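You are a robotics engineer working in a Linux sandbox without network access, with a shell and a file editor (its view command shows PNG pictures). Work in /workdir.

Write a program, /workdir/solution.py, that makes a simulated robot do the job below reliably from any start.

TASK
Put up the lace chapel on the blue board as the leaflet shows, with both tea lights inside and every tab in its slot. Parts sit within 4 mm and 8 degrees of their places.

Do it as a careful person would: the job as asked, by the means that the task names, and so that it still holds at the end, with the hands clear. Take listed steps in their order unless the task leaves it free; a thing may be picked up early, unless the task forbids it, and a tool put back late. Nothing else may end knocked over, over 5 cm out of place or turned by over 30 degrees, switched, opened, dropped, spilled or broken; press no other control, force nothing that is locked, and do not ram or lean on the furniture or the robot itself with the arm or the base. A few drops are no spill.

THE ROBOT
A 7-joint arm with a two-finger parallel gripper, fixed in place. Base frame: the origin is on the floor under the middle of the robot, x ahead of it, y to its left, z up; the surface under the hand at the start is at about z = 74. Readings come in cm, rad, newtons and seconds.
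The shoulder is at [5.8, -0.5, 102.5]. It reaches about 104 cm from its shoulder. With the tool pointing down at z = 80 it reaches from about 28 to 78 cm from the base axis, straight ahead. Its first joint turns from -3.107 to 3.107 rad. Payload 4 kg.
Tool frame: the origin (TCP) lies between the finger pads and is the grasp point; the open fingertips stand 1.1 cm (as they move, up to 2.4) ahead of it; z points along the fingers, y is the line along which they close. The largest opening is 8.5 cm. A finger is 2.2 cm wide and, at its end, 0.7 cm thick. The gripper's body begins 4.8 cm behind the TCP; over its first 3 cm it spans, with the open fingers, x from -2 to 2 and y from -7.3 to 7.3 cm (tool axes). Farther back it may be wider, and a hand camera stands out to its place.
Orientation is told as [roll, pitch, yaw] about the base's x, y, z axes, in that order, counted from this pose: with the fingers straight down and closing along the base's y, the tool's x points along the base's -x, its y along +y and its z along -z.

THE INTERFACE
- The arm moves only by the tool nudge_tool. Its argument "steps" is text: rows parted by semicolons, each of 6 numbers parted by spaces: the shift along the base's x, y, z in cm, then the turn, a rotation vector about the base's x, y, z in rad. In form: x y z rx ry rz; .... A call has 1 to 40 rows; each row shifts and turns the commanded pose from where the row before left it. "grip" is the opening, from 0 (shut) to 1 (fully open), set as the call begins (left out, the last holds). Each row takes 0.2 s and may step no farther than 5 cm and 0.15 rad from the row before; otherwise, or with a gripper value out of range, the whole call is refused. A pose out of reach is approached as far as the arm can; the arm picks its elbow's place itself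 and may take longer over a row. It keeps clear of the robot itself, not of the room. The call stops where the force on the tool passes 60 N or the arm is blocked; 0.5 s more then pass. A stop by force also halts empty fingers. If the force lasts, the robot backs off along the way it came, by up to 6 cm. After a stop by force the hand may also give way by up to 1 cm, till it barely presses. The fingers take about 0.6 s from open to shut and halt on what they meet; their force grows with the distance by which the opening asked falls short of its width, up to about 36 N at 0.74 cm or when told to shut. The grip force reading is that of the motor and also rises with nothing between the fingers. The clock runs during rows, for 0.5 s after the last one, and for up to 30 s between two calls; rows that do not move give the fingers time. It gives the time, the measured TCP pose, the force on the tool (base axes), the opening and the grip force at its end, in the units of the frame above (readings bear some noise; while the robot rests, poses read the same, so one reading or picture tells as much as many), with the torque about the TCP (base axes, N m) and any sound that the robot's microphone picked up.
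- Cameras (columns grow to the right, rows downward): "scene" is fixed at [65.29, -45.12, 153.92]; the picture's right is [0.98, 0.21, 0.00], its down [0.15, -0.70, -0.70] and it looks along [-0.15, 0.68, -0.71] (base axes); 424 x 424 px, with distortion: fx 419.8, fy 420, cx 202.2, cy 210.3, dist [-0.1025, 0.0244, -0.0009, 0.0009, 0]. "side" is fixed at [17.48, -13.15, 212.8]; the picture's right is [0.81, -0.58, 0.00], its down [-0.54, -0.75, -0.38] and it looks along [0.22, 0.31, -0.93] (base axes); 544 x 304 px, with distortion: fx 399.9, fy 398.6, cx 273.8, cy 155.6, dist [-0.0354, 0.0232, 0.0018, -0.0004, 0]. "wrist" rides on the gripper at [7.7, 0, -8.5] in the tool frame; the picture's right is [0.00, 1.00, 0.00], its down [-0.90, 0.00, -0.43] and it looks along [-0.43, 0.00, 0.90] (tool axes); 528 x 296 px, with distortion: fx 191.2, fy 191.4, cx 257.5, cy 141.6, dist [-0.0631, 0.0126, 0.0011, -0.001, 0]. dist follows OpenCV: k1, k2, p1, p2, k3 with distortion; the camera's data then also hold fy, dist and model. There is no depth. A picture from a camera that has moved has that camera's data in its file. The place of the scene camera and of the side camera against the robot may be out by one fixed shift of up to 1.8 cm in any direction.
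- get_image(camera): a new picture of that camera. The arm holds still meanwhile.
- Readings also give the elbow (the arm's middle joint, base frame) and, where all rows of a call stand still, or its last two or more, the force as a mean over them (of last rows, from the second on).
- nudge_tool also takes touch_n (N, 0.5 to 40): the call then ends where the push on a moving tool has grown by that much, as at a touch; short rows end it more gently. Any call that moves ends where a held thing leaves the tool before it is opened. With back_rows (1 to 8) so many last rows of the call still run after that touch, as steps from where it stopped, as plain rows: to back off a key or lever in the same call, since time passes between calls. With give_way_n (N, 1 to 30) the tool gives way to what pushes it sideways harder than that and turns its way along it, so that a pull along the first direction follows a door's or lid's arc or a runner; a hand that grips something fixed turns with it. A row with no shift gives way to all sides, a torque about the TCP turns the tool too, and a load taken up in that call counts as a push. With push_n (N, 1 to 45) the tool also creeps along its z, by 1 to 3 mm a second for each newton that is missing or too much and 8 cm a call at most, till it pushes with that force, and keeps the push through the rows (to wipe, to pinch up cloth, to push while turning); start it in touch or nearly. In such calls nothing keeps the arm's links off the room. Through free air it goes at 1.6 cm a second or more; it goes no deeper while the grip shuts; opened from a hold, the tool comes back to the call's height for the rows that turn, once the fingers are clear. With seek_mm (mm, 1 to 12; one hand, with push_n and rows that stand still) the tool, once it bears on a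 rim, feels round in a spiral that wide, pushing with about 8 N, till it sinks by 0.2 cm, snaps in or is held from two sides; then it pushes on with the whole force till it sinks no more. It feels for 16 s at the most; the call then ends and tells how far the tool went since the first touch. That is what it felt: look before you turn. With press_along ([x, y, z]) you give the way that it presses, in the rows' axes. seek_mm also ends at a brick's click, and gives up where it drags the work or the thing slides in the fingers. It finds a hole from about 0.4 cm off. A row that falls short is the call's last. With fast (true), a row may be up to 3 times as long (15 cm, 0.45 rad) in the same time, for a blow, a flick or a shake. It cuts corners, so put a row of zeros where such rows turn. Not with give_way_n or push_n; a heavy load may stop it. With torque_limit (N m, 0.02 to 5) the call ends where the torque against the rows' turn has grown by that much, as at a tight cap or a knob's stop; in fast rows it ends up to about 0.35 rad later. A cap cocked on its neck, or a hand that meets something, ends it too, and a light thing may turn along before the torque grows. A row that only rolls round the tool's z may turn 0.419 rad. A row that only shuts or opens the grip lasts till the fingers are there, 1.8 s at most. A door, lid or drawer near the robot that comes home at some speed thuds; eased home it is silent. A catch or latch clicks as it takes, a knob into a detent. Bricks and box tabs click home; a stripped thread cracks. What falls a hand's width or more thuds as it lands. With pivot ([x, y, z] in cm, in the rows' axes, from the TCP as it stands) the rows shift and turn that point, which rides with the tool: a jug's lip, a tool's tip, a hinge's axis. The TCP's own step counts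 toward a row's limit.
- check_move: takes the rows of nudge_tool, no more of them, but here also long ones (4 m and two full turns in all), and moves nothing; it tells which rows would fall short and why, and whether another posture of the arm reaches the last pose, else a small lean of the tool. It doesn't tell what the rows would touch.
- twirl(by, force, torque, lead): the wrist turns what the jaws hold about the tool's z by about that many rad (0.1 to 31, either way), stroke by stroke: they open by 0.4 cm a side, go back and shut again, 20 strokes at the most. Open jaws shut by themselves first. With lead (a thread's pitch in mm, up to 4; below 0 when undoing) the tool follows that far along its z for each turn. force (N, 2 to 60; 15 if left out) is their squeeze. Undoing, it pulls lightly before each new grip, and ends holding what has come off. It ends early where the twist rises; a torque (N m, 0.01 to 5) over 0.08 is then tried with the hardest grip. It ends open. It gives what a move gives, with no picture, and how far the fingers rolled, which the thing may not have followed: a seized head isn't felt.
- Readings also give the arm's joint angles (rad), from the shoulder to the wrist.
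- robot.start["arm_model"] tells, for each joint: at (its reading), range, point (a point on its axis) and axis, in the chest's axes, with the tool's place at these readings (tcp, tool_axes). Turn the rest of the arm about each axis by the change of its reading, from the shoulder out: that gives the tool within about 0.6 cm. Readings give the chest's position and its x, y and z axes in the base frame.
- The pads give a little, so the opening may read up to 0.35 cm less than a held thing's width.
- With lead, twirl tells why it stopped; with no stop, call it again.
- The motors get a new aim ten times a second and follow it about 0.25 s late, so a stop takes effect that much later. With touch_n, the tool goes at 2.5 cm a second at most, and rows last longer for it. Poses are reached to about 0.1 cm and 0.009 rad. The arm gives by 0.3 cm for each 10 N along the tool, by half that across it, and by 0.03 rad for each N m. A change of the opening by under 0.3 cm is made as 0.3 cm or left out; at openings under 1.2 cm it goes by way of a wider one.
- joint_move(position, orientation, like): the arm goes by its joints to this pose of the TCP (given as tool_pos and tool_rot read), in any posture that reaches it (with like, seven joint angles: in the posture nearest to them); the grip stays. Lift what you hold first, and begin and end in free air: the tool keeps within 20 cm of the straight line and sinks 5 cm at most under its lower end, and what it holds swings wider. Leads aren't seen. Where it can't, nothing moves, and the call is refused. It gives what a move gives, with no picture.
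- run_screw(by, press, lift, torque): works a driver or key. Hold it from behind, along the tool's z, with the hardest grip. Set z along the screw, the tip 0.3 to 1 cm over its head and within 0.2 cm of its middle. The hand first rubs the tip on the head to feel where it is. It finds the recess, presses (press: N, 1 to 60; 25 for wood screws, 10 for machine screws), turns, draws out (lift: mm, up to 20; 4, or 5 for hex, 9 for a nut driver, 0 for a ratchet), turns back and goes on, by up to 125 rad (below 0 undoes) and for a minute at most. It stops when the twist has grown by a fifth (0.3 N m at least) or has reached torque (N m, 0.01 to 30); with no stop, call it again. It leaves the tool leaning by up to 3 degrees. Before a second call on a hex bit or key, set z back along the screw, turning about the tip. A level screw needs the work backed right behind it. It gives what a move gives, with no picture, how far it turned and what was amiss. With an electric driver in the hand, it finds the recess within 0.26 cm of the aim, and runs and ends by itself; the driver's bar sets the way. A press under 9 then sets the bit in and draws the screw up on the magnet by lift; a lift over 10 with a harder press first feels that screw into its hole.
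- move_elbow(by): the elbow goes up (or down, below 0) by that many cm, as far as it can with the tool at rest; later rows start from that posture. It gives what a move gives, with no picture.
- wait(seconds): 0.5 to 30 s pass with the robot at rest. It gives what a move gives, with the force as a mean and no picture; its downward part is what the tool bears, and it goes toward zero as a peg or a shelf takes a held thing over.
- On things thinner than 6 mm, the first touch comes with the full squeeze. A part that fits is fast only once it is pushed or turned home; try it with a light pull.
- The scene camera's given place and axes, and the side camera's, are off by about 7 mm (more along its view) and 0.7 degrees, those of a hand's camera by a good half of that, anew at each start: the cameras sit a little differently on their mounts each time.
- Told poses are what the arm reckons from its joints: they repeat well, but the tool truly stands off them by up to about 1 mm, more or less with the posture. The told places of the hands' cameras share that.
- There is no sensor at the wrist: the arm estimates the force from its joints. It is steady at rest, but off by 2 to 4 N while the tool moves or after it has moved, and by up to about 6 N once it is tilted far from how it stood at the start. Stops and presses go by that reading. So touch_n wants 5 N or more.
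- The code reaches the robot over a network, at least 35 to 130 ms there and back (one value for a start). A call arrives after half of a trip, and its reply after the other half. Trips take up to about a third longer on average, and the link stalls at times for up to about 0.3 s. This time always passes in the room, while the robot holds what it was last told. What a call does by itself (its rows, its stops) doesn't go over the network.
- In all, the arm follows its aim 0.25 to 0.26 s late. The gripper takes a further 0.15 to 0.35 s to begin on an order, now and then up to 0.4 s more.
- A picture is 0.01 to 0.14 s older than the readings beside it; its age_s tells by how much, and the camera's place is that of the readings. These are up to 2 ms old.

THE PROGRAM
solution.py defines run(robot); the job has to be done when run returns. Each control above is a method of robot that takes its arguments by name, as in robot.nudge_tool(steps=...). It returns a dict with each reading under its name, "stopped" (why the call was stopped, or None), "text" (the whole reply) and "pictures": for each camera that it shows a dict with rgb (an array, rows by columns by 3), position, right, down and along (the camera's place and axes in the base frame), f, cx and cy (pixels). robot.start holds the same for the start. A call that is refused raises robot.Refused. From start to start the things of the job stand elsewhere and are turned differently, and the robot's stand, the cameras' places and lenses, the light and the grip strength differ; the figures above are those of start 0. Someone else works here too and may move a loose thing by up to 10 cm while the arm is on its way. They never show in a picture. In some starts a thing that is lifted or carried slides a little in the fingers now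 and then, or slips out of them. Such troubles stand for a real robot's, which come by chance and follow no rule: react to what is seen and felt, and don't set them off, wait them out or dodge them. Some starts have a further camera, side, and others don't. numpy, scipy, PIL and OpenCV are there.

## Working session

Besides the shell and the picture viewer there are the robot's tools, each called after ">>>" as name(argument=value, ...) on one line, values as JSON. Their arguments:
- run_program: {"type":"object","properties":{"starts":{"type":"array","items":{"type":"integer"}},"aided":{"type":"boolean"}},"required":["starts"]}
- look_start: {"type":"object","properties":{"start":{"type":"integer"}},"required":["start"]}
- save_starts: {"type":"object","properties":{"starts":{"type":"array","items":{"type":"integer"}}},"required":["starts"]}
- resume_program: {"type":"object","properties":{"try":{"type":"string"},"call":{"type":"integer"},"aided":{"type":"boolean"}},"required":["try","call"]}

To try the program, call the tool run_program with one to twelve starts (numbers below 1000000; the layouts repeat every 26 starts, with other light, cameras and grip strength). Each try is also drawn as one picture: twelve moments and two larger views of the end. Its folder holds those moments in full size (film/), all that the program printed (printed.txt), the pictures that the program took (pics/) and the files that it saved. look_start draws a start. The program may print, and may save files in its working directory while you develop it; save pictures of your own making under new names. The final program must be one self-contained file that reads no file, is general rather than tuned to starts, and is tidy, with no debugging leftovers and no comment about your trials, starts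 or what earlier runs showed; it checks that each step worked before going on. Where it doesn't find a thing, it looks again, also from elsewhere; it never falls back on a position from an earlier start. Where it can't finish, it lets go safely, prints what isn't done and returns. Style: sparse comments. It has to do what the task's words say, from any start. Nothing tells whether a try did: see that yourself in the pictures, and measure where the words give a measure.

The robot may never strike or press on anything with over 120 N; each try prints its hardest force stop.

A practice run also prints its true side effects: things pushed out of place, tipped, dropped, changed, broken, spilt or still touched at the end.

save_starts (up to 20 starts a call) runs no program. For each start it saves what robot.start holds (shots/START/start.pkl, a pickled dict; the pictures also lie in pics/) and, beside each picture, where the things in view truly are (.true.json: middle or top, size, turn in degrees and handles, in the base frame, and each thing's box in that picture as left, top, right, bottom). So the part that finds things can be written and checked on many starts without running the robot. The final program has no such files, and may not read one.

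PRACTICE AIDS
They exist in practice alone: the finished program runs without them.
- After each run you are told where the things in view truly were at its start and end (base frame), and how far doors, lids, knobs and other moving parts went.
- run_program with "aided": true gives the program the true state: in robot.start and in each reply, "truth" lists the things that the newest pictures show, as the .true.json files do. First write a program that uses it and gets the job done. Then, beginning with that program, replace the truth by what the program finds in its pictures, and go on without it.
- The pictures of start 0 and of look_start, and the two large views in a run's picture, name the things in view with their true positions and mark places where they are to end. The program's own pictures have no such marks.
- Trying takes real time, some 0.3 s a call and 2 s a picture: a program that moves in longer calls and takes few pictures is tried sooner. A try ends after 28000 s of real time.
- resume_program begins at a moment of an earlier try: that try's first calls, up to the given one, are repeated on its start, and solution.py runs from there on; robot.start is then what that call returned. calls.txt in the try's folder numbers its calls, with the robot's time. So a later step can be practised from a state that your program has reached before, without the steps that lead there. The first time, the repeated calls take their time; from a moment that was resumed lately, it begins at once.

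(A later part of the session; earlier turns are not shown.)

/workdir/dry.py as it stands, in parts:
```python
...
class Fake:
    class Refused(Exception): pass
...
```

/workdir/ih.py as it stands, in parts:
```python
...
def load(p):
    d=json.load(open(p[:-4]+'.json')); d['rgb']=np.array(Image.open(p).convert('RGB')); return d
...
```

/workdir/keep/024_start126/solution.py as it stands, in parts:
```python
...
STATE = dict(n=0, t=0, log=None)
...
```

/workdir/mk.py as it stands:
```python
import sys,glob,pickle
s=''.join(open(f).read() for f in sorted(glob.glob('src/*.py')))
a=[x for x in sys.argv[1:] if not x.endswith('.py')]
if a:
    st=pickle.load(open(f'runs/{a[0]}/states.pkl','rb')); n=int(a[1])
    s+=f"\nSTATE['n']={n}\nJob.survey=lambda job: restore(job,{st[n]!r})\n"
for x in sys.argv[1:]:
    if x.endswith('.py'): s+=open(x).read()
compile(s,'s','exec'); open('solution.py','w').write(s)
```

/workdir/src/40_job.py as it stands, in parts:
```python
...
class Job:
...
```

View /workdir/v/a.png

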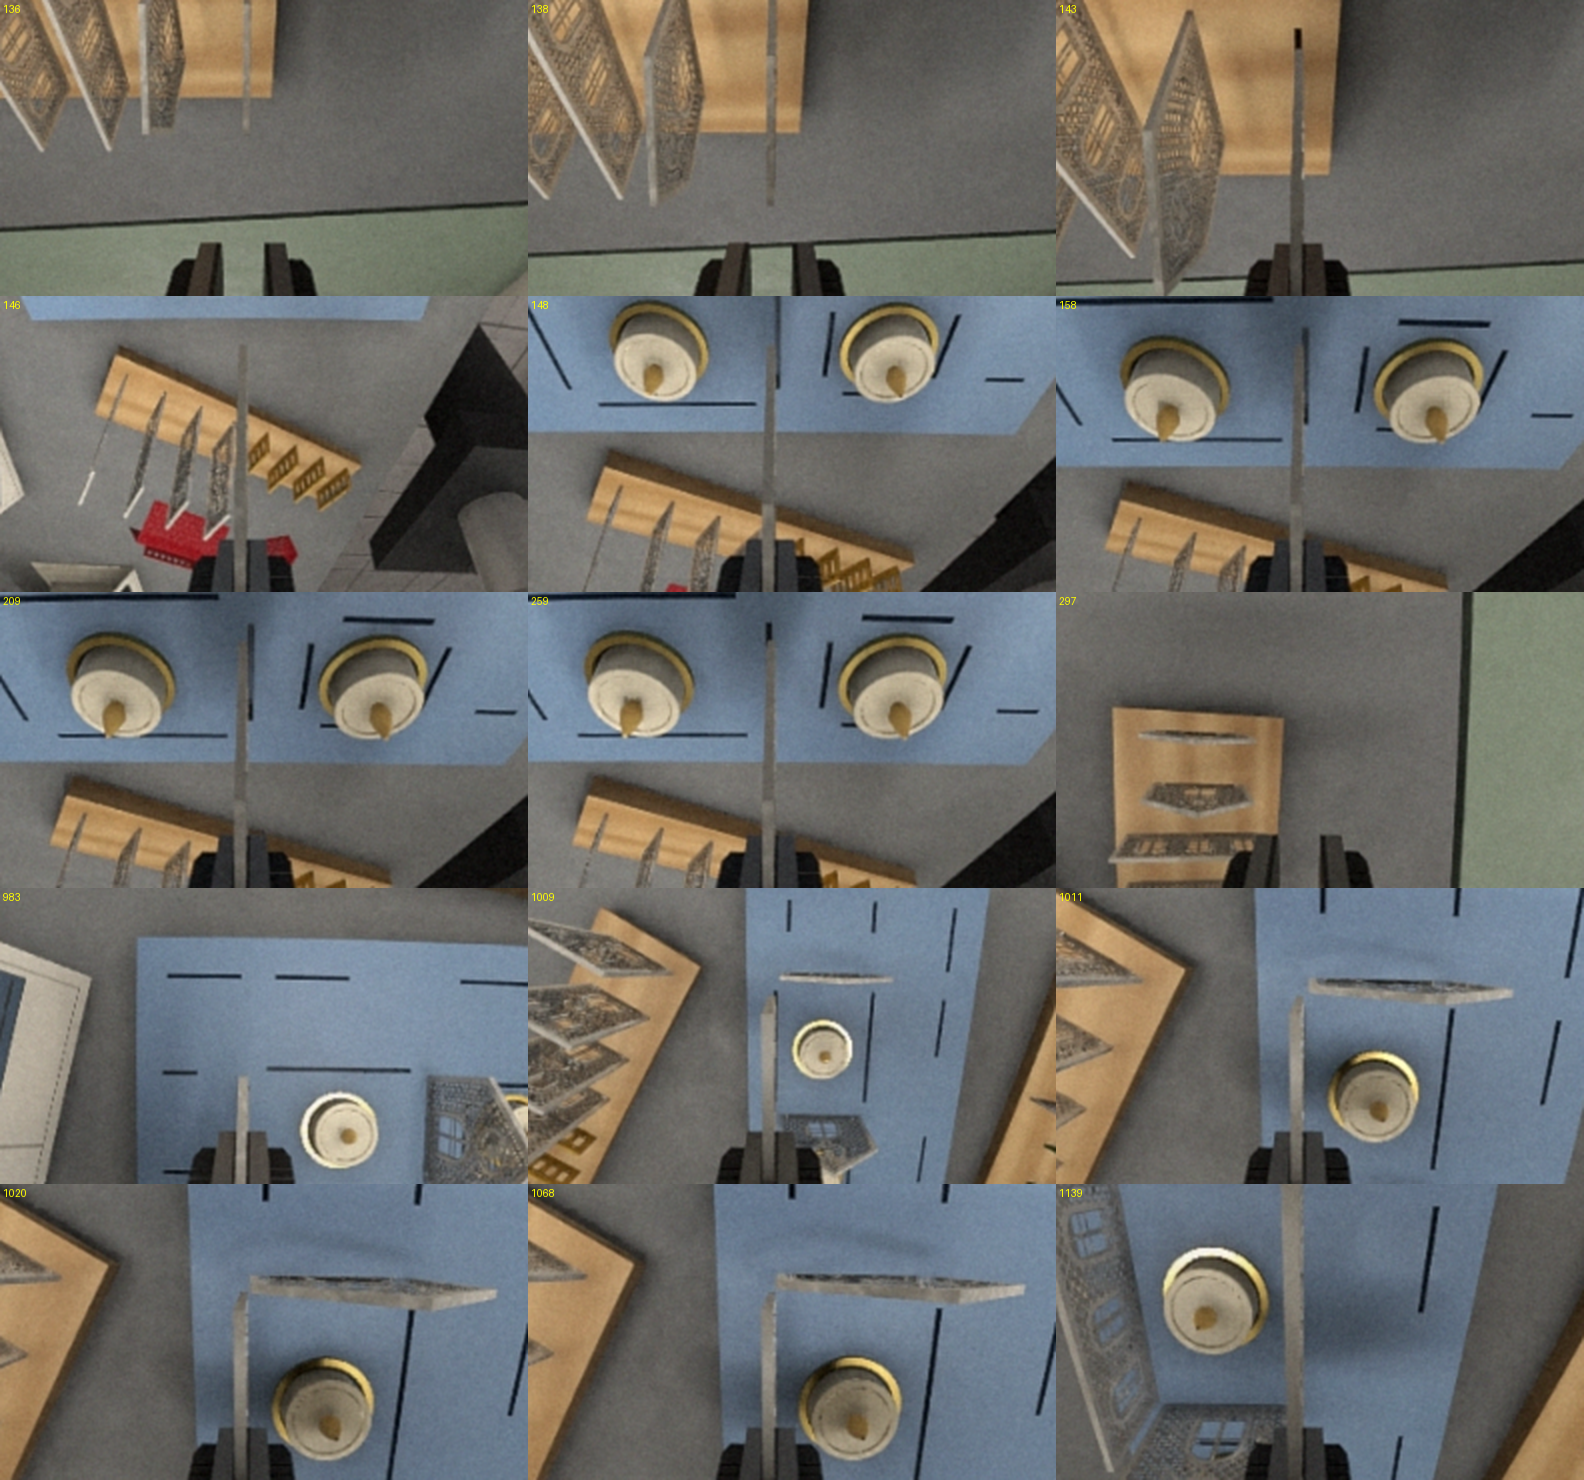

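```bash
cd /workdir && cp -r src src_bak13 && cat x/lift.py x/survey.py | head -60; cat > x/short.py <<'E'
_insert = Job.insert
def _ins(self, seat, twist):
    try:
        return _insert(self, seat, twist)
    finally:
        STATE['ins'] = STATE.get('ins', 0) + 1
Job.insert = _ins
_transfer = Job.transfer
def _tr(self, *a):
    if STATE.get('ins', 0) >= 1: raise self.arm.robot.Refused('enough')
    return _transfer(self, *a)
Job.transfer = _tr
def _res(self, *a): raise self.arm.robot.Refused('enough')
Job.rescue = _res
E
python3 mk.py x/short.py
```

```text
def _build(job):
    arm=job.arm
    rack=[t for t in job.things if t.kind=='narrow rack'][0]; rack.local=flat(45.17,-4.23,np.radians(7.53),TABLE)
    part=job.occupant(rack.seats[0]); job.things.remove(part); arm.aim=arm.pose
    job.held,job.hold=part,inv(raised(arm.pose,-2.5))@part.pose
    for i in range(3):
        job.came_along(rack,rack.seats[0].local[:3,3]); snap(arm,'scene')
        arm.follow([raised(arm.aim,-LIFT)],pace=.5,touch=10,free=False); trace(arm.pose[2,3],arm.force)
        arm.look()
        if i: arm.grip(1.3); arm.grip(0)
        arm.follow([raised(arm.aim,LIFT)],pace=.6,free=False)
    job.held=None
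Job.build=_build
Job.finish=lambda job: None
Job.build = save
```

>>> run_program(starts=[664])

```text
start 664: the program ran to its end; ended at 327 s after 257 calls; force stops 0; side effects: none; picture: runs/073_start664/film.png
truly, at the start (base frame, cm): blue slotted board middle [47.7, -35.3, 75.1], turned 5.0 degrees; lace fence middle [32.9, -6.8, 76.8], turned -116.0 degrees; lace fence middle [36.3, -8.5, 76.8], turned -116.0 degrees; lace fence middle [39.7, -10.1, 76.8], turned -116.0 degrees; lace fence middle [43.2, -11.7, 76.8], turned -116.0 degrees; tall lace wall middle [46.7, -13.4, 81.1], turned -116.0 degrees; tall lace wall middle [50.1, -15.1, 81.1], turned -116.0 degrees; tall lace wall middle [53.6, -16.7, 81.1], turned -116.0 degrees; tall lace wall middle [57.0, -18.4, 81.1], turned -116.0 degrees; lace fir middle [37.5, -53.8, 79.2], turned -96.0 degrees; lace fir middle [41.3, -54.2, 79.2], turned -96.0 degrees; lace fir middle [45.0, -54.6, 79.2], turned -96.0 degrees; long lace wall middle [48.8, -55.0, 77.9], turned -96.0 degrees; long lace wall middle [52.6, -55.4, 77.9], turned -96.0 degrees; lace gable middle [56.4, -55.8, 79.9], turned -96.0 degrees; lace gable middle [60.2, -56.2, 79.9], turned -96.0 degrees
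truly, at the end (base frame, cm): blue slotted board middle [47.6, -35.3, 75.1], turned 5.0 degrees; lace fence middle [32.9, -6.8, 76.8], turned -116.0 degrees; lace fence middle [36.3, -8.5, 76.8], turned -116.0 degrees; lace fence middle [39.7, -10.1, 76.8], turned -116.0 degrees; lace fence middle [43.2, -11.7, 76.8], turned -116.0 degrees; tall lace wall middle [46.7, -13.4, 81.1], turned -116.0 degrees; tall lace wall middle [50.1, -15.1, 81.1], turned -116.0 degrees; tall lace wall middle [53.6, -16.7, 81.1], turned -116.0 degrees; tall lace wall middle [57.0, -18.4, 81.1], turned -116.0 degrees; lace fir middle [37.4, -53.7, 79.2], turned -96.0 degrees; lace fir middle [41.2, -54.1, 79.2], turned -96.0 degrees; lace fir middle [44.9, -54.6, 79.2], turned -96.0 degrees; long lace wall middle [48.7, -55.0, 77.9], turned -96.0 degrees; long lace wall middle [52.5, -55.4, 77.9], turned -96.0 degrees; lace gable middle [56.3, -55.8, 79.9], turned -96.0 degrees; lace gable middle [60.1, -56.2, 79.9], turned -96.0 degrees
Stopped: enough
Not in place: 2 x long wall, 2 x gable, 4 x tall wall, 1 x spire, 1 x roof, 4 x fence, 3 x fir
```

```bash
cd /workdir && cp keep/final_070.py solution.py; grep -v '   h ' runs/073_start664/log.txt | cut -c1-260; echo; grep -h ' mount ' runs/06[5-9]*/log.txt runs/05[67]*/log.txt | cut -c1-140 | sort -u | head -60
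```

```text
  13   25.6 board [(0.94, [48.0, -35.0, 4.01]), (0.7, [46.0, -35.33, 4.01])]
  13   25.6 narrow rack [(1.05, [45.0, -12.0, -24.82]), (0.78, [48.33, -13.67, -24.82])]
  13   25.6 wide rack [(0.82, [49.33, -54.67, 173.61]), (0.64, [47.33, -54.33, 173.03])]
  13   25.6 spire [(0.89, [37.0, 15.33, 26.36]), (0.53, [56.0, 8.83, 59.01])]
  13   25.6 roof [(0.69, [53.0, 9.33, 143.81]), (0.49, [53.33, 10.67, 131.78])]
  13   25.6 tea light [(0.89, [44.17, -67.67, -2.29]), (0.88, [30.0, -63.67, -3.44])]
  13   25.6 [('leaflet', [70.67, -19.33, -98.16]), ('leaflet', [61.67, 44.33, -90.14]), ('board', [47.63, -35.54, 4.77]), ('narrow rack', [44.94, -12.33, -25.9]), ('wide rack', [49.22, -55.42, 173.88]), ('spire', [36.94, 14.89, 23.52]), ('roof', [52.76, 9.15, 
  17   41.2 !! {'out of reach, approached as far as the arm can': 'row 1'}
  30   54.8 !! {'out of reach, approached as far as the arm can': 'row 1'}
  31   54.8 mount [ 0.4379  0.0827  0.6603 -0.0062  0.     -0.0079] [ 47.69 -35.46   5.26] shares [0.82, 0.1] 8
  31   54.8 narrow rack [(1.03, [45.0, -12.33, -24.82]), (0.79, [48.33, -14.0, -24.82])]
  31   54.8 wide rack [(0.81, [49.0, -54.67, 174.75]), (0.62, [50.67, -54.67, 175.33])]
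  31   54.8 spire [(0.88, [37.17, 15.0, 26.93]), (0.52, [56.0, 8.33, 59.01])]
  31   54.8 roof [(0.67, [53.0, 9.0, 143.81]), (0.49, [51.33, 9.67, 151.83])]
  31   54.8 tea light [(0.91, [44.0, -67.5, 3.44]), (0.89, [30.33, -63.67, -3.44])]
  31   54.8 [('board', [47.69, -35.46, 5.26]), ('leaflet', [70.0, -19.0, -98.16]), ('leaflet', [61.0, 44.67, -93.0]), ('narrow rack', [44.95, -12.67, -25.81]), ('wide rack', [49.0, -55.27, 174.3]), ('spire', [37.13, 14.6, 23.22]), ('roof', [52.74, 9.09, 148.62
  31   54.8 go over z 101.5 room 4.0 strain -7.5
  33   66.2 go over z 94.1 room 4.0 strain -5.7
  35   70.0 go over z 92.0 room 4.0 strain -5.7
  37   73.8 go over z 92.0 room 3.4 strain -1.5
  39   79.9 !! {'out of reach, approached as far as the arm can': 'row 1'}
  40   79.9 inspect narrow rack [ 0.    0.   -0.16] [ 45.02 -12.65 -25.53] [231.    41.     0.62]
  40   79.9 go over z 101.5 room 4.0 strain -0.0
  42   85.7 go over z 92.0 room 4.0 strain -2.2
  44   89.1 go over z 95.6 room 4.0 strain -15.6
  46   92.1 go over z 92.0 room 4.0 strain -14.8
  48   98.1 !! {'out of reach, approached as far as the arm can': 'row 1'}
  49   98.1 inspect wide rack [   0.3     0.36 -179.07] [ 48.75 -55.24  -5.9 ] [276.    48.     0.49]
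  49   98.1 plan cost 0.7
  49   98.1 == tea light [ 44.14 -67.4    3.44] to [3.9 2.8 0. ] grasp [-0.1  0.3  3. ] lean 15 cost 0.7
  49   98.1 go over z 92.0 room 4.0 strain -0.5
  52  104.6 sight tea light n 32 support 16.0 share 1.00 [ 43.91 -67.33   3.44] moved [-0.22  0.08 -0.  ]
  54  106.8 sight tea light n 30 support 14.0 share 0.88 [ 43.87 -67.32   3.44] moved [-0.04  0.01 -0.  ]
  59  114.0 gripped 3.47 [-0.027 -0.02  -0.017 -0.002 -0.003  0.002] [-0.5  2.3  1.4] q [-0.934  1.213  0.4    0.73  -0.426  0.988  0.108]
  60  115.6 low way [3.8 3.8 3.8 3.8 3.8 3.8 3.8 3.8 3.8 3.8 3.8 3.8 3.8 3.8 4.  4.  3.8 3.8 3.8 3.8 3.8 3.8 3.8 3.8 3.8 3.8 3.8 3.8 3.8 3.8 3.8]
  63  130.6 sight board n 153 support 49.0 share 1.00 [ 47.69 -35.59   5.28] moved [-0.01 -0.12  0.02]
  65  131.4 sight board n 149 support 48.0 share 0.98 [ 47.7  -35.54   5.29] moved [0.01 0.04 0.  ]
  72  138.2 SET tea light left -0.02
  76  142.3 sight board n 174 support 50.0 share 0.98 [ 47.71 -35.53   5.28] moved [ 0.02  0.02 -0.01]
  76  142.3 sight tea light n 25 support 10.2 share 0.66 [ 51.32 -32.42  27.79] moved [-0.01 -0.02 -0.  ]
  76  142.3 CHECK tea light [-0.02 -0.04  0.  ] [0. 0. 0.]
  76  142.3 plan cost 0.0
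  76  142.3 == tea light [ 30.15 -63.59  -3.44] to [-6.8  2.8  0. ] grasp [ 0.  -0.   2.8] lean 0 cost 0.0
  76  142.3 go over z 92.0 room 4.0 strain -1.3
  78  147.7 !! {'out of reach, approached as far as the arm can': 'row 1'}
  79  147.7 sight tea light n 32 support 16.0 share 1.00 [ 29.98 -63.44  -3.44] moved [-0.18  0.14  0.  ]
  81  149.7 sight tea light n 32 support 16.0 share 1.00 [ 29.89 -63.45  -3.44] moved [-0.09 -0.01  0.  ]
  86  156.9 gripped 3.53 [ 0.049 -0.005  0.01  -0.003  0.001 -0.004] [-0.3  0.7  1.4] q [-1.093  1.168  0.363  0.799 -0.354  1.22   0.122]
  87  158.5 low way [3.8 3.8 3.8 3.8 3.8 3.8 3.8 3.8 3.8 3.8 3.8 3.8 3.8 3.8 3.8]
  89  165.8 sight board n 137 support 52.0 share 0.93 [ 47.68 -35.49   5.27] moved [-0.03  0.04 -0.  ]
  91  166.9 sight board n 128 support 48.0 share 0.94 [ 47.66 -35.47   5.27] moved [-0.01  0.02 -0.  ]
  98  173.6 SET tea light left -0.03
 102  177.9 sight board n 140 support 46.0 share 1.00 [ 47.66 -35.49   5.28] moved [-0.   -0.02  0.01]
 102  177.9 sight tea light n 26 support 10.6 share 0.68 [ 40.6  -33.35   5.27] moved [-0.04 -0.05  0.  ]
 102  177.9 CHECK tea light [-0.04 -0.03  0.  ] [ 0.  0. -0.]
 102  177.9 plan cost 9.8
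 102  177.9 == gable [ 60.09 -56.41  84.1 ] to [-1.6  2.8 90. ] grasp [ 0.3 -0.   8.6] lean 30 cost 2.7
 102  177.9 go over z 92.2 room 4.0 strain -1.3
 105  185.7 sight wide rack n 23 support 9.0 share 1.00 [ 48.69 -55.29  -6.08] moved [-0.06 -0.05 -0.18]
 107  186.7 sight wide rack n 22 support 6.0 share 1.00 [ 48.69 -55.29  -6.15] moved [ 0.   -0.01 -0.07]
 110  192.1 gripped 0.25 [-0.008  0.023 -0.042 -0.002 -0.003 -0.001] [0.  1.1 2.3] q [-0.62   1.171  0.051  0.684  0.466  1.054  1.909]
 112  193.7 ALONG wide rack [22.  5.  1.] [-0.   -0.02 -0.13] [-2.   1.5  1.1]
 112  193.7 go over z 102.0 room 3.0 strain -0.0
 114  201.3 sight board n 109 support 42.0 share 0.91 [ 47.82 -35.43   5.28] moved [0.16 0.04 0.  ]
 116  203.6 sight board n 141 support 56.0 share 0.93 [ 47.73 -35.46   5.34] moved [-0.1  -0.02  0.06]
 123  211.1 TRY gable 0 0 left 1.02
 125  212.5 sight board n 138 support 54.0 share 0.93 [ 47.7  -35.47   5.37] moved [-0.03 -0.01  0.03]
 135  220.1 SLID -0.11
 141  224.8 TRY gable 0 0 left 1.10
 147  229.5 TRY gable -0.09 0.0 left 1.22
 153  234.2 TRY gable 0.0 -0.09 left 1.21
 159  238.9 TRY gable 0.0 0.09 left 1.20
 165  243.7 TRY gable 0.09 0.0 left 1.05
 171  248.4 TRY gable -0.09 -0.09 left 1.21
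 173  249.7 sight board n 139 support 55.0 share 0.93 [ 47.69 -35.46   5.38] moved [-0.01  0.01  0.01]
 183  257.4 SLID 0.01
 189  262.2 TRY gable -0.09 0.09 left 1.20
 195  266.9 TRY gable 0.09 -0.09 left 1.18
 202  272.4 TRY gable 0.09 0.09 left 1.02
 208  277.1 TRY gable -0.18 0.0 left 1.18
 214  281.8 TRY gable 0.0 -0.18 left 1.17
 220  286.5 TRY gable 0.0 0.18 left 1.17
 222  287.9 sight board n 136 support 53.0 share 0.92 [ 47.66 -35.49   5.42] moved [-0.02 -0.02  0.04]
 232  295.5 SLID -0.02
 239  301.0 TRY gable 0.18 0.0 left 0.99
 239  301.0 TROUBLE the gable does not go into its slot [ 45.83 -32.97 -84.49] 84.06
 239  301.0 go over z 102.0 room 3.1 strain -0.1
 256  326.9 snap end

  28   43.0 mount [ 0.0184  0.0473  0.6793 -0.0019  0.0072  0.0034] [ 45.47  25.85 134.03] shares [0.82, 0.06] 8
  28   43.1 mount [ 0.0087  0.0372  0.6701 -0.0027  0.0072  0.0017] [ 45.46  25.86 134.15] shares [0.82, 0.09] 8
  28   43.4 mount [ 0.0524  0.0294  0.6752 -0.0029  0.0057  0.0032] [ 45.47  25.85 134.03] shares [0.82, 0.06] 8
  28   44.1 mount [-0.0031  0.0411  0.6842 -0.0022  0.0083  0.0036] [ 45.47  25.84 134.05] shares [0.79, 0.06] 8
  30   48.2 mount [-0.0153 -0.0141  0.066  -0.0022 -0.0045  0.0014] [ 45.72  26.38 -39.72] shares [0.05, 0.76] 8
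  30   48.4 mount [ 0.3146 -0.1701 -0.6115 -0.0018  0.0047 -0.0069] [ 47.41  28.07 -40.31] shares [0.05, 0.81] 8
  30   48.6 mount [-0.0372 -0.0385  0.072  -0.0035 -0.0034 -0.0004] [ 45.72  26.39 -39.6 ] shares [0.11, 0.76] 8
  30   48.6 mount [-0.0743 -0.0767  0.0662 -0.005  -0.0017 -0.0026] [ 45.72  26.38 -39.46] shares [0.1, 0.75] 8
  30   50.5 mount [ 0.1921 -0.0704  0.0118 -0.004  -0.0029 -0.0042] [63.22 20.99 52.62] shares [0.84, 0.09] 8
  31   48.8 mount [-0.1338 -0.0968 -0.3579  0.0011 -0.0018  0.0002] [ 49.19  28.71 -65.31] shares [0.06, 0.82] 8
  31   48.9 mount [ 0.5456 -0.001  -0.7002 -0.006  -0.0027 -0.0046] [ 57.78  20.22 -47.12] shares [0.07, 0.81] 8
  31   51.1 mount [ 0.1063 -0.2705 -0.3452 -0.0047  0.0024  0.0055] [  46.26  -10.37 -171.65] shares [0.07, 0.8] 8
  31   51.6 mount [ 0.4259  0.3192  0.1876 -0.003  -0.0026  0.0034] [ 49.78 -22.69 176.85] shares [0.79, 0.06] 8
  31   51.8 mount [ 0.2142  0.2182 -0.1056 -0.0001  0.002   0.0044] [  46.43  -27.41 -156.41] shares [0.07, 0.79] 8
  31   52.6 mount [ 0.0296  0.0647 -0.3104  0.0062 -0.003  -0.0019] [  47.98  -20.17 -104.55] shares [0.06, 0.82] 8
  31   54.0 mount [ 0.2492 -0.3133 -0.4703 -0.003  -0.0033 -0.0038] [ 47.64 -35.28   5.01] shares [0.84, 0.08] 8
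  31   54.3 mount [ 0.7093  0.4604 -0.0359 -0.0127  0.0073  0.0096] [  39.19  -24.   -105.31] shares [0.05, 0.81] 8
  32   53.6 mount [ 0.4371  0.3276  0.1889 -0.0025 -0.0026  0.005 ] [ 49.79 -22.68 176.78] shares [0.8, 0.04] 8
  32   56.7 mount [ 0.7243  0.4455 -0.0327 -0.0132  0.007   0.0087] [  39.18  -24.   -105.27] shares [0.07, 0.81] 8
  33   56.2 mount [ 0.2865 -0.082   0.1619 -0.0063 -0.0067  0.0053] [ 43.33 -23.79 176.08] shares [0.82, 0.06] 8
  33   58.1 mount [ 0.3288 -0.0569 -0.0495 -0.001  -0.      0.0056] [ 48.57 -22.57 -13.72] shares [0.07, 0.82] 8
  34   56.2 mount [ 0.0596  0.0698 -0.3048  0.0067 -0.004  -0.0019] [  48.    -20.17 -104.57] shares [0.07, 0.82] 8grep: runs/05[67]*/log.txt: No such file or directory
```

```bash
cd /workdir && sed -n 1,200p src/10_model.py; ls runs/073_start664 runs/073_start664/pics | tr '\n' ' ' | sed 's/[0-9]*_wrist.json //g'
```

```text
"""Puts up the lace chapel in the leaflet's order, guided by the wrist camera and by touch. Lengths are in cm."""
from collections import Counter, namedtuple
from contextlib import suppress
from functools import lru_cache, reduce
from itertools import groupby, product
from operator import itemgetter

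import cv2
import numpy as np
from numpy.linalg import inv, norm
from scipy import ndimage
from scipy.linalg import eigvalsh
from scipy.optimize import least_squares, linprog
from scipy.sparse.csgraph import dijkstra
from scipy.spatial import ConvexHull, KDTree
from scipy.spatial.transform import Rotation

PI = np.pi
X, Y, Z = np.eye(3)
TABLE = 74.0
DECK = 1.8  # height of the board and the racks
TAB = 1.2
THICK = 0.25
PLAY = 0.035  # of a tab in its slot, to each side

# Right half of each panel's outline as (x, z), from the foot of the tab upward.
PANELS = {
    'fence': [(2.15, 0), (2.15, TAB), (2.9, TAB), (2.9, 4.25)],
    'tall wall': [(1.7, 0), (1.7, TAB), (2.5, TAB), (2.5, 13)],
    'long wall': [(4.3, 0), (4.3, TAB), (5.2, TAB), (5.2, 6.6)],
    'gable': [(2.5, 0), (2.5, TAB), (3.3, TAB), (3.3, 7.2), (0.05, 10.45)],
    'fir': [(1, 0), (1, TAB), (2.3, TAB), (1.27, 4.05), (1.87, 4.05), (0.85, 6.9), (1.35, 6.9), (0.3, 9.2)],
}
HEIGHT = {**{kind: half[-1][1] for kind, half in PANELS.items()}, 'tea light': 3, 'roof': 6.55, 'spire': 9.9}
# Where a panel can be pinched across its edges: the width there, and how far along the panel that is.
PINCHES = {'fence': [(4.3, 0.2), (5.8, 2.6), (5.8, 3.4)], 'fir': [(2, 0.2), (4.6, TAB)],
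           'tall wall': [(3.4, 0.2)] + [(5, z) for z in (2.5, 4.5, 6.5, 8.2, 10, 11.8)],
           'long wall': [(6.6, x) for x in (0, 1.6, 3.2)], 'gable': [(5, 0.2)] + [(6.6, z) for z in (2.8, 4.7, 6.2)]}
PLATES = {'board': (16, 8.5), 'narrow rack': (14.8, 4), 'wide rack': (12.9, 6)}
# What each plate takes where: kind, x, y, quarter turns.
SEATS = {
    'board': [('tea light', -6.8, 2.8, 0), ('tea light', 3.9, 2.8, 0),
              ('long wall', 3.9, 6.4, 0), ('long wall', 3.9, -0.8, 2), ('gable', -1.6, 2.8, 1), ('gable', 9.4, 2.8, 3),
              ('tall wall', -6.8, 5.6, 0), ('tall wall', -9.6, 2.8, 1), ('tall wall', -6.8, 0, 2),
              ('tall wall', -4, 2.8, 3), ('spire', -6.8, 2.8, 0), ('roof', 3.9, 2.8, 0),
              *[('fence', x, -6.2, 2) for x in (-12, -5.6, 5.6, 12)],
              ('fir', -13.4, 4.5, 0), ('fir', 13.4, 5.5, 0), ('fir', 13.4, -0.5, 2)],
    'narrow rack': [(kind, 3.8 * (i - 3.5), 0, 1) for i, kind in enumerate(['fence'] * 4 + ['tall wall'] * 4)],
    'wide rack': [(kind, 3.8 * (i - 3), 0, 1)
                  for i, kind in enumerate(['fir'] * 3 + ['long wall'] * 2 + ['gable'] * 2)],
}
SEAT_HEIGHT = {'tea light': DECK, 'roof': 6.45, 'spire': 11.9}
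STEPS = [('tea light',), ('long wall', 'gable'), ('tall wall',), ('spire', 'roof'), ('fence',), ('fir',)]


class Trouble(Exception):
    pass


class Dropped(Trouble):
    pass


class Lost(Trouble):
    pass


class Short(Trouble):
    pass


def shift(v):
    T = np.eye(4)
    T[:3, 3] = v
    return T


def turn(v):
    T = np.eye(4)
    T[:3, :3] = Rotation.from_rotvec(v).as_matrix()
    return T


def flat(x, y, yaw, z=0.0):
    return shift([x, y, z]) @ turn(yaw * Z)


def carry(T, points):
    return np.asarray(points, float) @ T[:3, :3].T + T[:3, 3]


def unit(v):
    return v / (norm(v, axis=-1, keepdims=True) + 1e-12)


def piecemeal(function, array, size):
    """Applies a function to a few rows at a time, to spare memory."""
    return np.concatenate([function(rows) for rows in np.array_split(array, len(array) // size + 1)])


def wrap(angle):
    return (angle + PI) % (2 * PI) - PI


def gap(A, B):
    """Shift and rotation vector, in the base's axes, that lead from pose A to pose B."""
    return np.r_[B[:3, 3] - A[:3, 3], Rotation.from_matrix(B[:3, :3] @ A[:3, :3].T).as_rotvec()]


def away(A, B):
    return norm(B[:3, 3] - A[:3, 3])


def moved(T, step):
    T = T.copy()
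    T[:3, :3] = Rotation.from_rotvec(step[3:]).as_matrix() @ T[:3, :3]
    T[:3, 3] += step[:3]
    return T


def raised(T, by):
    return shift(by * Z) @ T


def dotted(corners, spacing, closed=True, trim=0.0):
    """Points along a chain of straight edges, and the direction of the edge at each."""
    corners = np.asarray(corners, float)
    points, tangents = [], []
    for a, b in zip(corners, np.roll(corners, -1, 0) if closed else corners[1:]):
        length = norm(b - a) - 2 * trim
        if length > 0:
            count = int(np.ceil(length / spacing)) + 1
            points += [a + unit(b - a) * (trim + s) for s in np.linspace(0, length, count)]
            tangents += [unit(b - a)] * count
    return np.reshape(points, (-1, 3)), np.reshape(tangents, (-1, 3))


def rectangle(x, y, z):
    return np.array([(x, -y, z), (x, y, z), (-x, y, z), (-x, -y, z)], float)


def circle(radius, z, count=16):
    a = np.arange(count) * 2 * PI / count
    return np.c_[radius * np.cos(a), radius * np.sin(a), np.full(count, z)]


def outline(kind):
    half = PANELS[kind]
    return np.array([(x, 0, z) for x, z in half] + [(-x, 0, z) for x, z in half[::-1]], float)


def on_leaflet(points):
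    """From the plane of the sheet, about its middle, to the frame of its stand; it leans back toward +y."""
    return carry(shift([0, 7.2, 15.5]) @ turn(np.radians(61) * X), points)


@lru_cache(None)
def pieces(kind):
    """The convex pieces of a thing."""
    if kind in PANELS:
        return [np.r_[rectangle(x0, THICK / 2, z0), rectangle(x1, THICK / 2, z1)]
                for (x0, z0), (x1, z1) in zip(PANELS[kind], PANELS[kind][1:]) if z1 > z0]
    if kind in PLATES:
        return [np.r_[rectangle(*PLATES[kind], 0), rectangle(*PLATES[kind], DECK)]]
    if kind == 'leaflet':
        return [hull(kind)]
    if kind == 'tea light':
        return [np.r_[circle(1.8, 0), circle(1.8, 1.8)]]
    if kind == 'spire':
        return [np.r_[rectangle(3.68, 3.68, 0.15), rectangle(0.4, 0.4, 6.8)]]
    slopes = [np.array([(6.4, 0, 4.9), (6.4, y, 0.15), (-6.4, y, 0.15), (-6.4, 0, 4.9)]) for y in (-4.79, 4.79)]
    return slopes + [np.array([(5, 0, 4.9), (5, 0, 6.55), (-5, 0, 6.55), (-5, 0, 4.9)])]


@lru_cache(None)
def cloud(kind):
    """Points on a thing's surface, to keep the hand away from."""
    if kind in PANELS:
        rim = dotted(outline(kind), 0.4)[0]
        return np.concatenate([rim, rim[::2] * [0.66, 1, 1], rim[::2] * [0.33, 1, 1], rim[::2] * [0, 1, 1]])
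    if kind in PLATES:
        x, y = PLATES[kind]
        loops = [rectangle(x - d, y - d, DECK) for d in np.arange(0, y, 1.5)] + [rectangle(x, y, 0.6)]
        return np.concatenate([dotted(loop, 1)[0] for loop in loops])
    if kind == 'leaflet':
        loops = [rectangle(20.5, 12.5 * s, 28.5 * (1 - s)) + (14.4 - 3.3 * s) * Y for s in np.linspace(0.01, 1, 20)]
        return np.concatenate([dotted(loop, 1.5)[0] for loop in loops])
    if kind == 'tea light':
        return np.r_[circle(1.8, 0), circle(1.8, 1.8), [3 * Z]]
    if kind == 'roof':
        loops = [rectangle(6.4, 4.9 - z, z) for z in np.arange(0.1, 4.9, 0.6)] + [pieces(kind)[2]]
    else:
        loops = [rectangle(3.7 - z / 2.1, 3.7 - z / 2.1, z) for z in np.arange(8) * 0.9]
        loops += [circle(radius, z, 4) for radius, z in ((0.8, 7.1), (0.8, 7.9), (0.8, 8.7), (0.1, 9.9))]
    return np.concatenate([dotted(loop, 0.6)[0] for loop in loops])


@lru_cache(None)
def middle(kind):
    """About where a part balances."""
runs/073_start664: calls.pkl calls.txt film film.png log.txt pics printed.txt solution.py states.pkl  runs/073_start664/pics: 000_scene.json 000_scene.png 000_side.json 000_side.png 000_wrist.png 004_wrist.png 006_wrist.png 010_wrist.png 012_wrist.png 015_wrist.png 017_wrist.png 020_wrist.png 024_wrist.png 026_wrist.png 028_wrist.png 031_wrist.png 033_wrist.png 035_wrist.png 039_wrist.png 042_wrist.png 044_wrist.png 047_wrist.png 051_wrist.png 054_wrist.png 056_wrist.png 059_wrist.png 063_wrist.png 067_wrist.png 069_wrist.png 081_wrist.png 083_wrist.png 095_wrist.png 099_wrist.png 101_wrist.png 111_wrist.png 113_wrist.png 125_wrist.png 129_wrist.png 131_wrist.png 136_wrist.png 139_wrist.png 141_wrist.png 151_wrist.png 202_wrist.png 253_wrist.png 290_wrist.png 
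```

```bash
cd /workdir && awk '$1>=116 && $1<=160' runs/073_start664/log.txt | cut -c1-200; python3 - <<'E'
import pickle
c=pickle.load(open('/workdir/runs/073_start664/calls.pkl','rb'))
for n,name,k,o in c:
    if 100<n<126 or n<32: print(n,name,o.get('tool_pos'),o.get('tool_rot'),o.get('joint angles'),o.get('force'))
E
```

```text
 116  203.6 sight board n 141 support 56.0 share 0.93 [ 47.73 -35.46   5.34] moved [-0.1  -0.02  0.06]
 119  208.1    h 1.44 lag -0.06 push -0.3 err [0.05 0.08]
 120  208.9    h 1.24 lag -0.02 push 0.0 err [-0.01 -0.02]
 121  209.6    h 1.04 lag 0.01 push 0.4 err [-0.01  0.01]
 122  210.4    h 0.84 lag 0.19 push 3.6 err [0.01 0.04]
 123  211.1    h 0.64 lag 0.38 push 7.3 err [-0.    0.06]
 123  211.1 TRY gable 0 0 left 1.02
 125  212.5 sight board n 138 support 54.0 share 0.93 [ 47.7  -35.47   5.37] moved [-0.03 -0.01  0.03]
 127  214.1    h 1.22 lag -0.01 push 0.5 err [0.08 0.08]
 128  214.8    h 1.02 lag -0.02 push 0.7 err [-0.02 -0.07]
 129  215.6    h 0.82 lag -0.07 push 0.1 err [-0.03  0.11]
 130  216.3    h 0.62 lag -0.01 push -0.5 err [ 0.02 -0.05]
 131  217.1    h 0.42 lag -0.01 push 0.3 err [0.06 0.04]
 132  217.8    h 0.22 lag -0.02 push -0.2 err [-0.01 -0.02]
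 133  218.6    h 0.02 lag 0.01 push 0.4 err [-0.02 -0.03]
 134  219.3    h -0.18 lag 0.08 push 2.8 err [ 0.02 -0.03]
 135  220.1    h -0.38 lag 0.27 push 7.5 err [ 0.   -0.04]
 135  220.1 SLID -0.11
 138  222.6    h 1.45 lag 0.03 push -0.1 err [ 0.04 -0.03]
 139  223.3    h 1.25 lag 0.00 push 0.8 err [ 0.03 -0.03]
 140  224.1    h 1.05 lag 0.05 push 1.9 err [-0.05  0.06]
 141  224.8    h 0.85 lag 0.25 push 4.9 err [-0.01  0.09]
 141  224.8 TRY gable 0 0 left 1.10
 144  227.3    h 1.45 lag 0.02 push -0.1 err [ 0.02 -0.  ]
 145  228.0    h 1.25 lag -0.02 push 0.8 err [0.01 0.02]
 146  228.8    h 1.05 lag 0.17 push 4.3 err [0.01 0.04]
 147  229.5    h 0.85 lag 0.37 push 7.8 err [0.02 0.04]
 147  229.5 TRY gable -0.09 0.0 left 1.22
 150  232.0    h 1.45 lag 0.00 push 0.4 err [-0.    0.01]
 151  232.7    h 1.25 lag -0.04 push 0.3 err [ 0.02 -0.01]
 152  233.5    h 1.05 lag 0.16 push 3.9 err [ 0.03 -0.02]
 153  234.2    h 0.85 lag 0.36 push 7.4 err [ 0.04 -0.02]
 153  234.2 TRY gable 0.0 -0.09 left 1.21
 156  236.7    h 1.45 lag -0.03 push 0.7 err [-0.02  0.05]
 157  237.4    h 1.25 lag -0.05 push 2.1 err [-0.04  0.05]
 158  238.2    h 1.05 lag 0.15 push 5.6 err [0.04 0.01]
 159  238.9    h 0.85 lag 0.35 push 8.8 err [0.04 0.01]
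 159  238.9 TRY gable 0.0 0.09 left 1.20
1 nudge_tool [47.85, 6.87, 112.02] [0.002, -0.004, -0.004] [-0.445, 0.391, -0.946, 1.293, 0.314, 1.604, 2.69] [-1.5, 2.0, 1.3]
2 joint_move [15.48, 25.9, 117.34] [0.002, 0.522, -1.916] [1.203, -0.468, 0.0, 1.906, -0.012, 1.183, 0.024] [-0.6, 1.0, 0.6]
3 get_image None None None None
4 joint_move [32.01, 9.29, 117.4] [-0.007, 0.525, -2.794] [0.339, -0.469, 0.012, 1.908, -0.014, 1.178, 0.024] [1.1, 0.8, 1.2]
5 get_image None None None None
6 joint_move [40.72, -34.87, 117.11] [0.003, 0.663, 2.361] [-0.707, -0.03, 0.084, 1.696, -0.002, 0.812, 0.01] [0.9, 1.9, 1.4]
7 get_image None None None None
8 joint_move [54.46, -8.57, 117.13] [0.006, 0.663, 2.97] [-0.384, -0.023, -0.201, 1.688, -0.007, 0.812, 0.01] [-0.9, -1.1, 1.2]
9 get_image None None None None
10 joint_move [50.64, 20.68, 117.15] [0.0, 0.663, -2.705] [0.372, -0.026, -0.054, 1.693, -0.009, 0.812, 0.012] [2.0, -0.6, -1.0]
11 get_image None None None None
12 joint_move [30.63, 42.56, 117.14] [0.003, 0.66, -2.098] [0.66, -0.016, -0.377, 1.681, -0.007, 0.817, 0.007] [0.1, -0.7, 0.5]
13 get_image None None None None
14 nudge_tool [47.65, -35.55, 97.93] [-0.009, 0.0, 2.44] [-0.553, 0.621, 0.297, 1.216, -0.185, 1.33, 0.141] [-0.2, 0.7, 1.3]
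15 get_image None None None None
16 nudge_tool [47.64, -35.61, 85.03] [-0.002, 0.0, 0.335] [-0.295, 0.843, 0.77, 1.433, -0.618, 1.114, -1.635] [-0.9, -0.3, 1.2]
17 move_elbow [47.65, -35.62, 85.05] [-0.002, 0.0, 0.338] [-0.496, 0.763, 0.38, 1.421, -0.307, 1.014, -1.861] [-1.3, 0.9, 1.6]
18 get_image None None None None
19 nudge_tool [47.67, -35.51, 84.95] [0.003, 0.005, 1.435] [-0.649, 0.747, 0.096, 1.414, -0.07, 0.986, -0.948] [0.3, -0.1, -0.3]
20 get_image None None None None
21 nudge_tool [40.71, -36.07, 90.0] [-0.003, 0.007, 1.838] [-0.812, 0.583, -0.007, 1.546, 0.003, 1.005, -0.499] [-0.7, 1.3, 0.3]
22 get_image None None None None
23 nudge_tool [47.62, -35.47, 84.92] [0.004, -0.001, 2.435] [-0.801, 0.757, -0.168, 1.407, 0.143, 0.99, -0.108] [-2.1, 0.7, 0.3]
24 get_image None None None None
25 nudge_tool [54.56, -34.92, 89.94] [-0.002, 0.002, 3.016] [-0.766, 0.829, -0.305, 1.108, 0.234, 1.236, 0.353] [-1.4, 0.3, 0.4]
26 get_image None None None None
27 nudge_tool [47.62, -35.54, 84.98] [0.0, 0.0, -2.852] [-0.927, 0.789, -0.396, 1.401, 0.328, 1.016, 0.752] [-0.5, 1.0, 0.6]
28 get_image None None None None
29 nudge_tool [47.65, -35.51, 85.02] [0.002, -0.002, -1.749] [-1.065, 0.857, -0.677, 1.398, 0.565, 1.082, 1.686] [-0.6, 1.7, 1.4]
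30 move_elbow [47.64, -35.57, 85.02] [0.003, -0.004, -1.75] [-0.871, 0.77, -0.29, 1.407, 0.241, 0.997, 1.918] [-1.0, 1.6, 1.1]
31 get_image None None None None
101 nudge_tool [40.67, -33.29, 84.65] [-0.004, 0.003, 2.06] [-0.545, 0.635, 0.347, 1.691, -0.274, 0.859, -0.073] [0.0, 0.4, -0.6]
102 get_image None None None None
103 nudge_tool [60.17, -56.11, 92.16] [0.004, -0.526, -1.67] [-0.627, 1.101, 0.026, 0.55, 0.447, 1.234, 2.012] [-0.2, 0.8, 0.7]
104 nudge_tool [60.17, -56.1, 92.17] [0.005, -0.526, -1.672] [-0.627, 1.101, 0.026, 0.552, 0.447, 1.234, 2.012] [-0.3, 1.0, 0.3]
105 get_image None None None None
106 nudge_tool [60.11, -56.17, 88.81] [0.005, -0.525, -1.681] [-0.623, 1.122, 0.037, 0.611, 0.454, 1.164, 1.967] [-0.4, 0.5, 0.6]
107 get_image None None None None
108 nudge_tool [60.04, -56.24, 88.91] [0.005, -0.525, -1.681] [-0.625, 1.122, 0.035, 0.609, 0.452, 1.164, 1.969] [-0.6, 1.2, 0.6]
109 nudge_tool [60.06, -56.2, 83.2] [0.004, -0.525, -1.681] [-0.62, 1.171, 0.051, 0.684, 0.466, 1.054, 1.909] [0.1, 1.2, 1.9]
110 nudge_tool [60.05, -56.19, 83.19] [0.004, -0.525, -1.681] [-0.62, 1.171, 0.051, 0.684, 0.466, 1.054, 1.909] [0.0, 1.1, 2.3]
111 nudge_tool [60.07, -56.2, 85.73] [0.004, -0.525, -1.681] [-0.621, 1.148, 0.042, 0.654, 0.461, 1.103, 1.936] [-2.0, 1.5, 1.1]
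112 get_image None None None None
113 nudge_tool [45.8, -33.17, 102.03] [0.002, -0.495, 1.667] [-0.808, 0.853, 0.154, 0.747, -0.393, 1.963, -0.614] [0.0, -0.2, 0.5]
114 get_image None None None None
115 nudge_tool [45.97, -33.12, 88.35] [-0.003, -0.527, 1.662] [-0.808, 0.962, 0.148, 0.984, -0.396, 1.663, -0.503] [0.2, -1.2, 0.4]
116 get_image None None None None
117 nudge_tool [45.95, -33.14, 88.41] [-0.002, -0.527, 1.662] [-0.808, 0.962, 0.148, 0.984, -0.394, 1.663, -0.503] [0.4, -1.0, 0.4]
118 nudge_tool [45.9, -33.2, 84.81] [-0.002, -0.527, 1.662] [-0.808, 1.002, 0.148, 1.019, -0.398, 1.593, -0.478] [0.8, -0.1, 0.8]
119 nudge_tool [45.94, -33.08, 84.57] [-0.002, -0.527, 1.662] [-0.806, 1.004, 0.147, 1.023, -0.398, 1.587, -0.476] [0.0, 0.5, 0.5]
120 nudge_tool [45.88, -33.18, 84.41] [-0.002, -0.527, 1.662] [-0.808, 1.007, 0.147, 1.023, -0.398, 1.583, -0.475] [0.0, -0.4, 0.8]
121 nudge_tool [45.88, -33.15, 84.24] [-0.002, -0.527, 1.662] [-0.808, 1.009, 0.147, 1.025, -0.398, 1.581, -0.473] [-0.2, 0.0, 1.2]
122 nudge_tool [45.9, -33.12, 84.22] [-0.002, -0.527, 1.662] [-0.808, 1.009, 0.147, 1.025, -0.398, 1.581, -0.475] [-0.5, 0.9, 4.4]
123 nudge_tool [45.9, -33.12, 84.21] [-0.001, -0.529, 1.663] [-0.808, 1.009, 0.147, 1.025, -0.398, 1.581, -0.473] [-0.9, 2.2, 8.1]
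124 nudge_tool [45.89, -33.24, 85.82] [-0.002, -0.525, 1.661] [-0.808, 0.99, 0.148, 1.009, -0.396, 1.611, -0.483] [-0.5, 0.5, -0.8]
125 get_image None None None None
```

```bash
cd /workdir && sed -n 200,386p src/10_model.py | grep -n -A12 'LENS\|CAMERA =\|def tip_length\|def finger_solids' | head -70; sed -n 1,40p endq2.py
```

```text
51:CAMERA = np.array([7.63, -0.1, -8.42])
52:LENS = shift(CAMERA) @ turn(-0.445 * Y) @ turn(PI / 2 * Z)
53-
54-
55:def tip_length(opening):
56-    return np.sqrt(5.75 ** 2 - (opening / 2 - 0.56) ** 2) - 3.33
57-
58-
59-def solid(*levels):
60-    """Corners of a convex body, from (z, least x, most x, least y, most y) at each of its levels."""
61-    return np.array([(x, y, z) for z, x0, x1, y0, y1 in levels for x in (x0, x1) for y in (y0, y1)], float)
62-
63-
64:def finger_solids(opening):
65-    h, tip = opening / 2, tip_length(opening)
66-    swing = np.arccos((h - 0.56) / 5.75) - 0.991
67-    y, z = 3.06 + 3.17 * np.cos(swing), 3.17 * np.sin(swing) - 8.37
68-    return [solid((tip, -1.1, 1.1, h, h + 0.7), (tip - 1, -1.1, 1.1, h, h + 0.7)),
69-            solid((tip - 0.6, -1.1, 1.1, h, h + 1.25), (tip - 4.2, -1.1, 1.1, h, h + 1.45)),
70-            solid((tip - 4, -1.35, 1.35, h, h + 1.5), (tip - 6.2, -1.95, 1.95, 0.7 * h, 0.7 * h + 1.8),
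71-                  (-8.7, -1.95, 1.95, 0, 2)),
72-            solid((tip - 4.4, -0.7, 0.7, h, h + 2.8), (z + 0.3, -0.7, 0.7, 0, y + 0.75),
73-                  (z - 0.8, -0.7, 0.7, 0, y + 0.75))]
74-
75-
76-def hand_solids(opening):
"""End poses of roof, spire and tea lights, measured from a try's pictures."""
from ih import *
def one(r):
    _,o=prep(r); ps=pics(r); mount=o['mount']; import os
    V=[View(load(q),1.3,mount) for q in ps[-7-os.path.exists(r+'/log.txt'):]]
    T=min(detect(V,'board',o['board'][:2,3],14)[0][1]@symmetries('board'),key=lambda U:norm(gap(U,o['board'])[3:])); B=Thing('board',T)
    for _ in range(2):
        for w in V: w.hide([carry(s.pose,hull(s.kind)) for s in B.seats])
        B.local=refine(V,'board',B.pose,reaches=(1.5,.9,.5,.25)).pose
    out=f"{r[-3:]} board moved {away(o['board'],B.pose):.1f}"
    tops=[s for s in B.seats if s.kind in('roof','spire')]
    for s in tops:
        for v in V: v.hide([carry(t.pose,hull(t.kind)) for t in tops if t is not s])
        f=refine(V,s.kind,s.pose,free=ANY); e=gap(s.pose@shift(middle(s.kind)),f.pose@shift(middle(s.kind)))
        out+=f' | {s.kind} {10*norm(e[:3]):.1f}mm (z {10*e[2]:.1f}) {np.degrees(norm(e[3:])):.1f}deg ({f.share:.2f})'
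    tiles=[]
    for s in [s for s in B.seats if s.kind=='tea light']:
        best=None
        for q in ps[:12:-1]:
            d=json.load(open(q[:-4]+'.json')); w=np.array(d['position'])-s.pose[:3,3]
            if norm(w[:2])>0.95*w[2]: continue
            v=View(load(q),1.3,mount)
            if np.nan_to_num(v.read('pale',carry(s.pose,circle(1.25,1.8,8)))).mean()<0.6: continue
            f=refine([v],'tea light',s.pose,reaches=(0.5,0.25))
            if f.count>=24: best=(q,f,v); break
        if best:
            out+=f" | light {10*away(s.pose,best[1].pose):.1f}mm"
            c=np.rint(best[2].project(carry(s.pose,[0,0,1.]))).astype(int)
            tiles.append(cv2.resize(np.pad(best[2].lens['rgb'],((40,40),(40,40),(0,0)))[c[1]:c[1]+80,c[0]:c[0]+80],(160,160),interpolation=cv2.INTER_CUBIC))
        else: out+=' | light ?'; tiles.append(np.zeros((160,160,3),np.uint8))
    return out,np.hstack(tiles)
if __name__=='__main__':
    R=Pool(2).map(one,sorted(glob.glob('runs/'+sys.argv[1])))
    for o,_ in R: print(o)
    T=[t for _,t in R]; T+=[0*T[0]]*(-len(T)%4)
    Image.fromarray(np.vstack([np.hstack(T[i:i+4]) for i in range(0,len(T),4)])).save('v/a.png')
```

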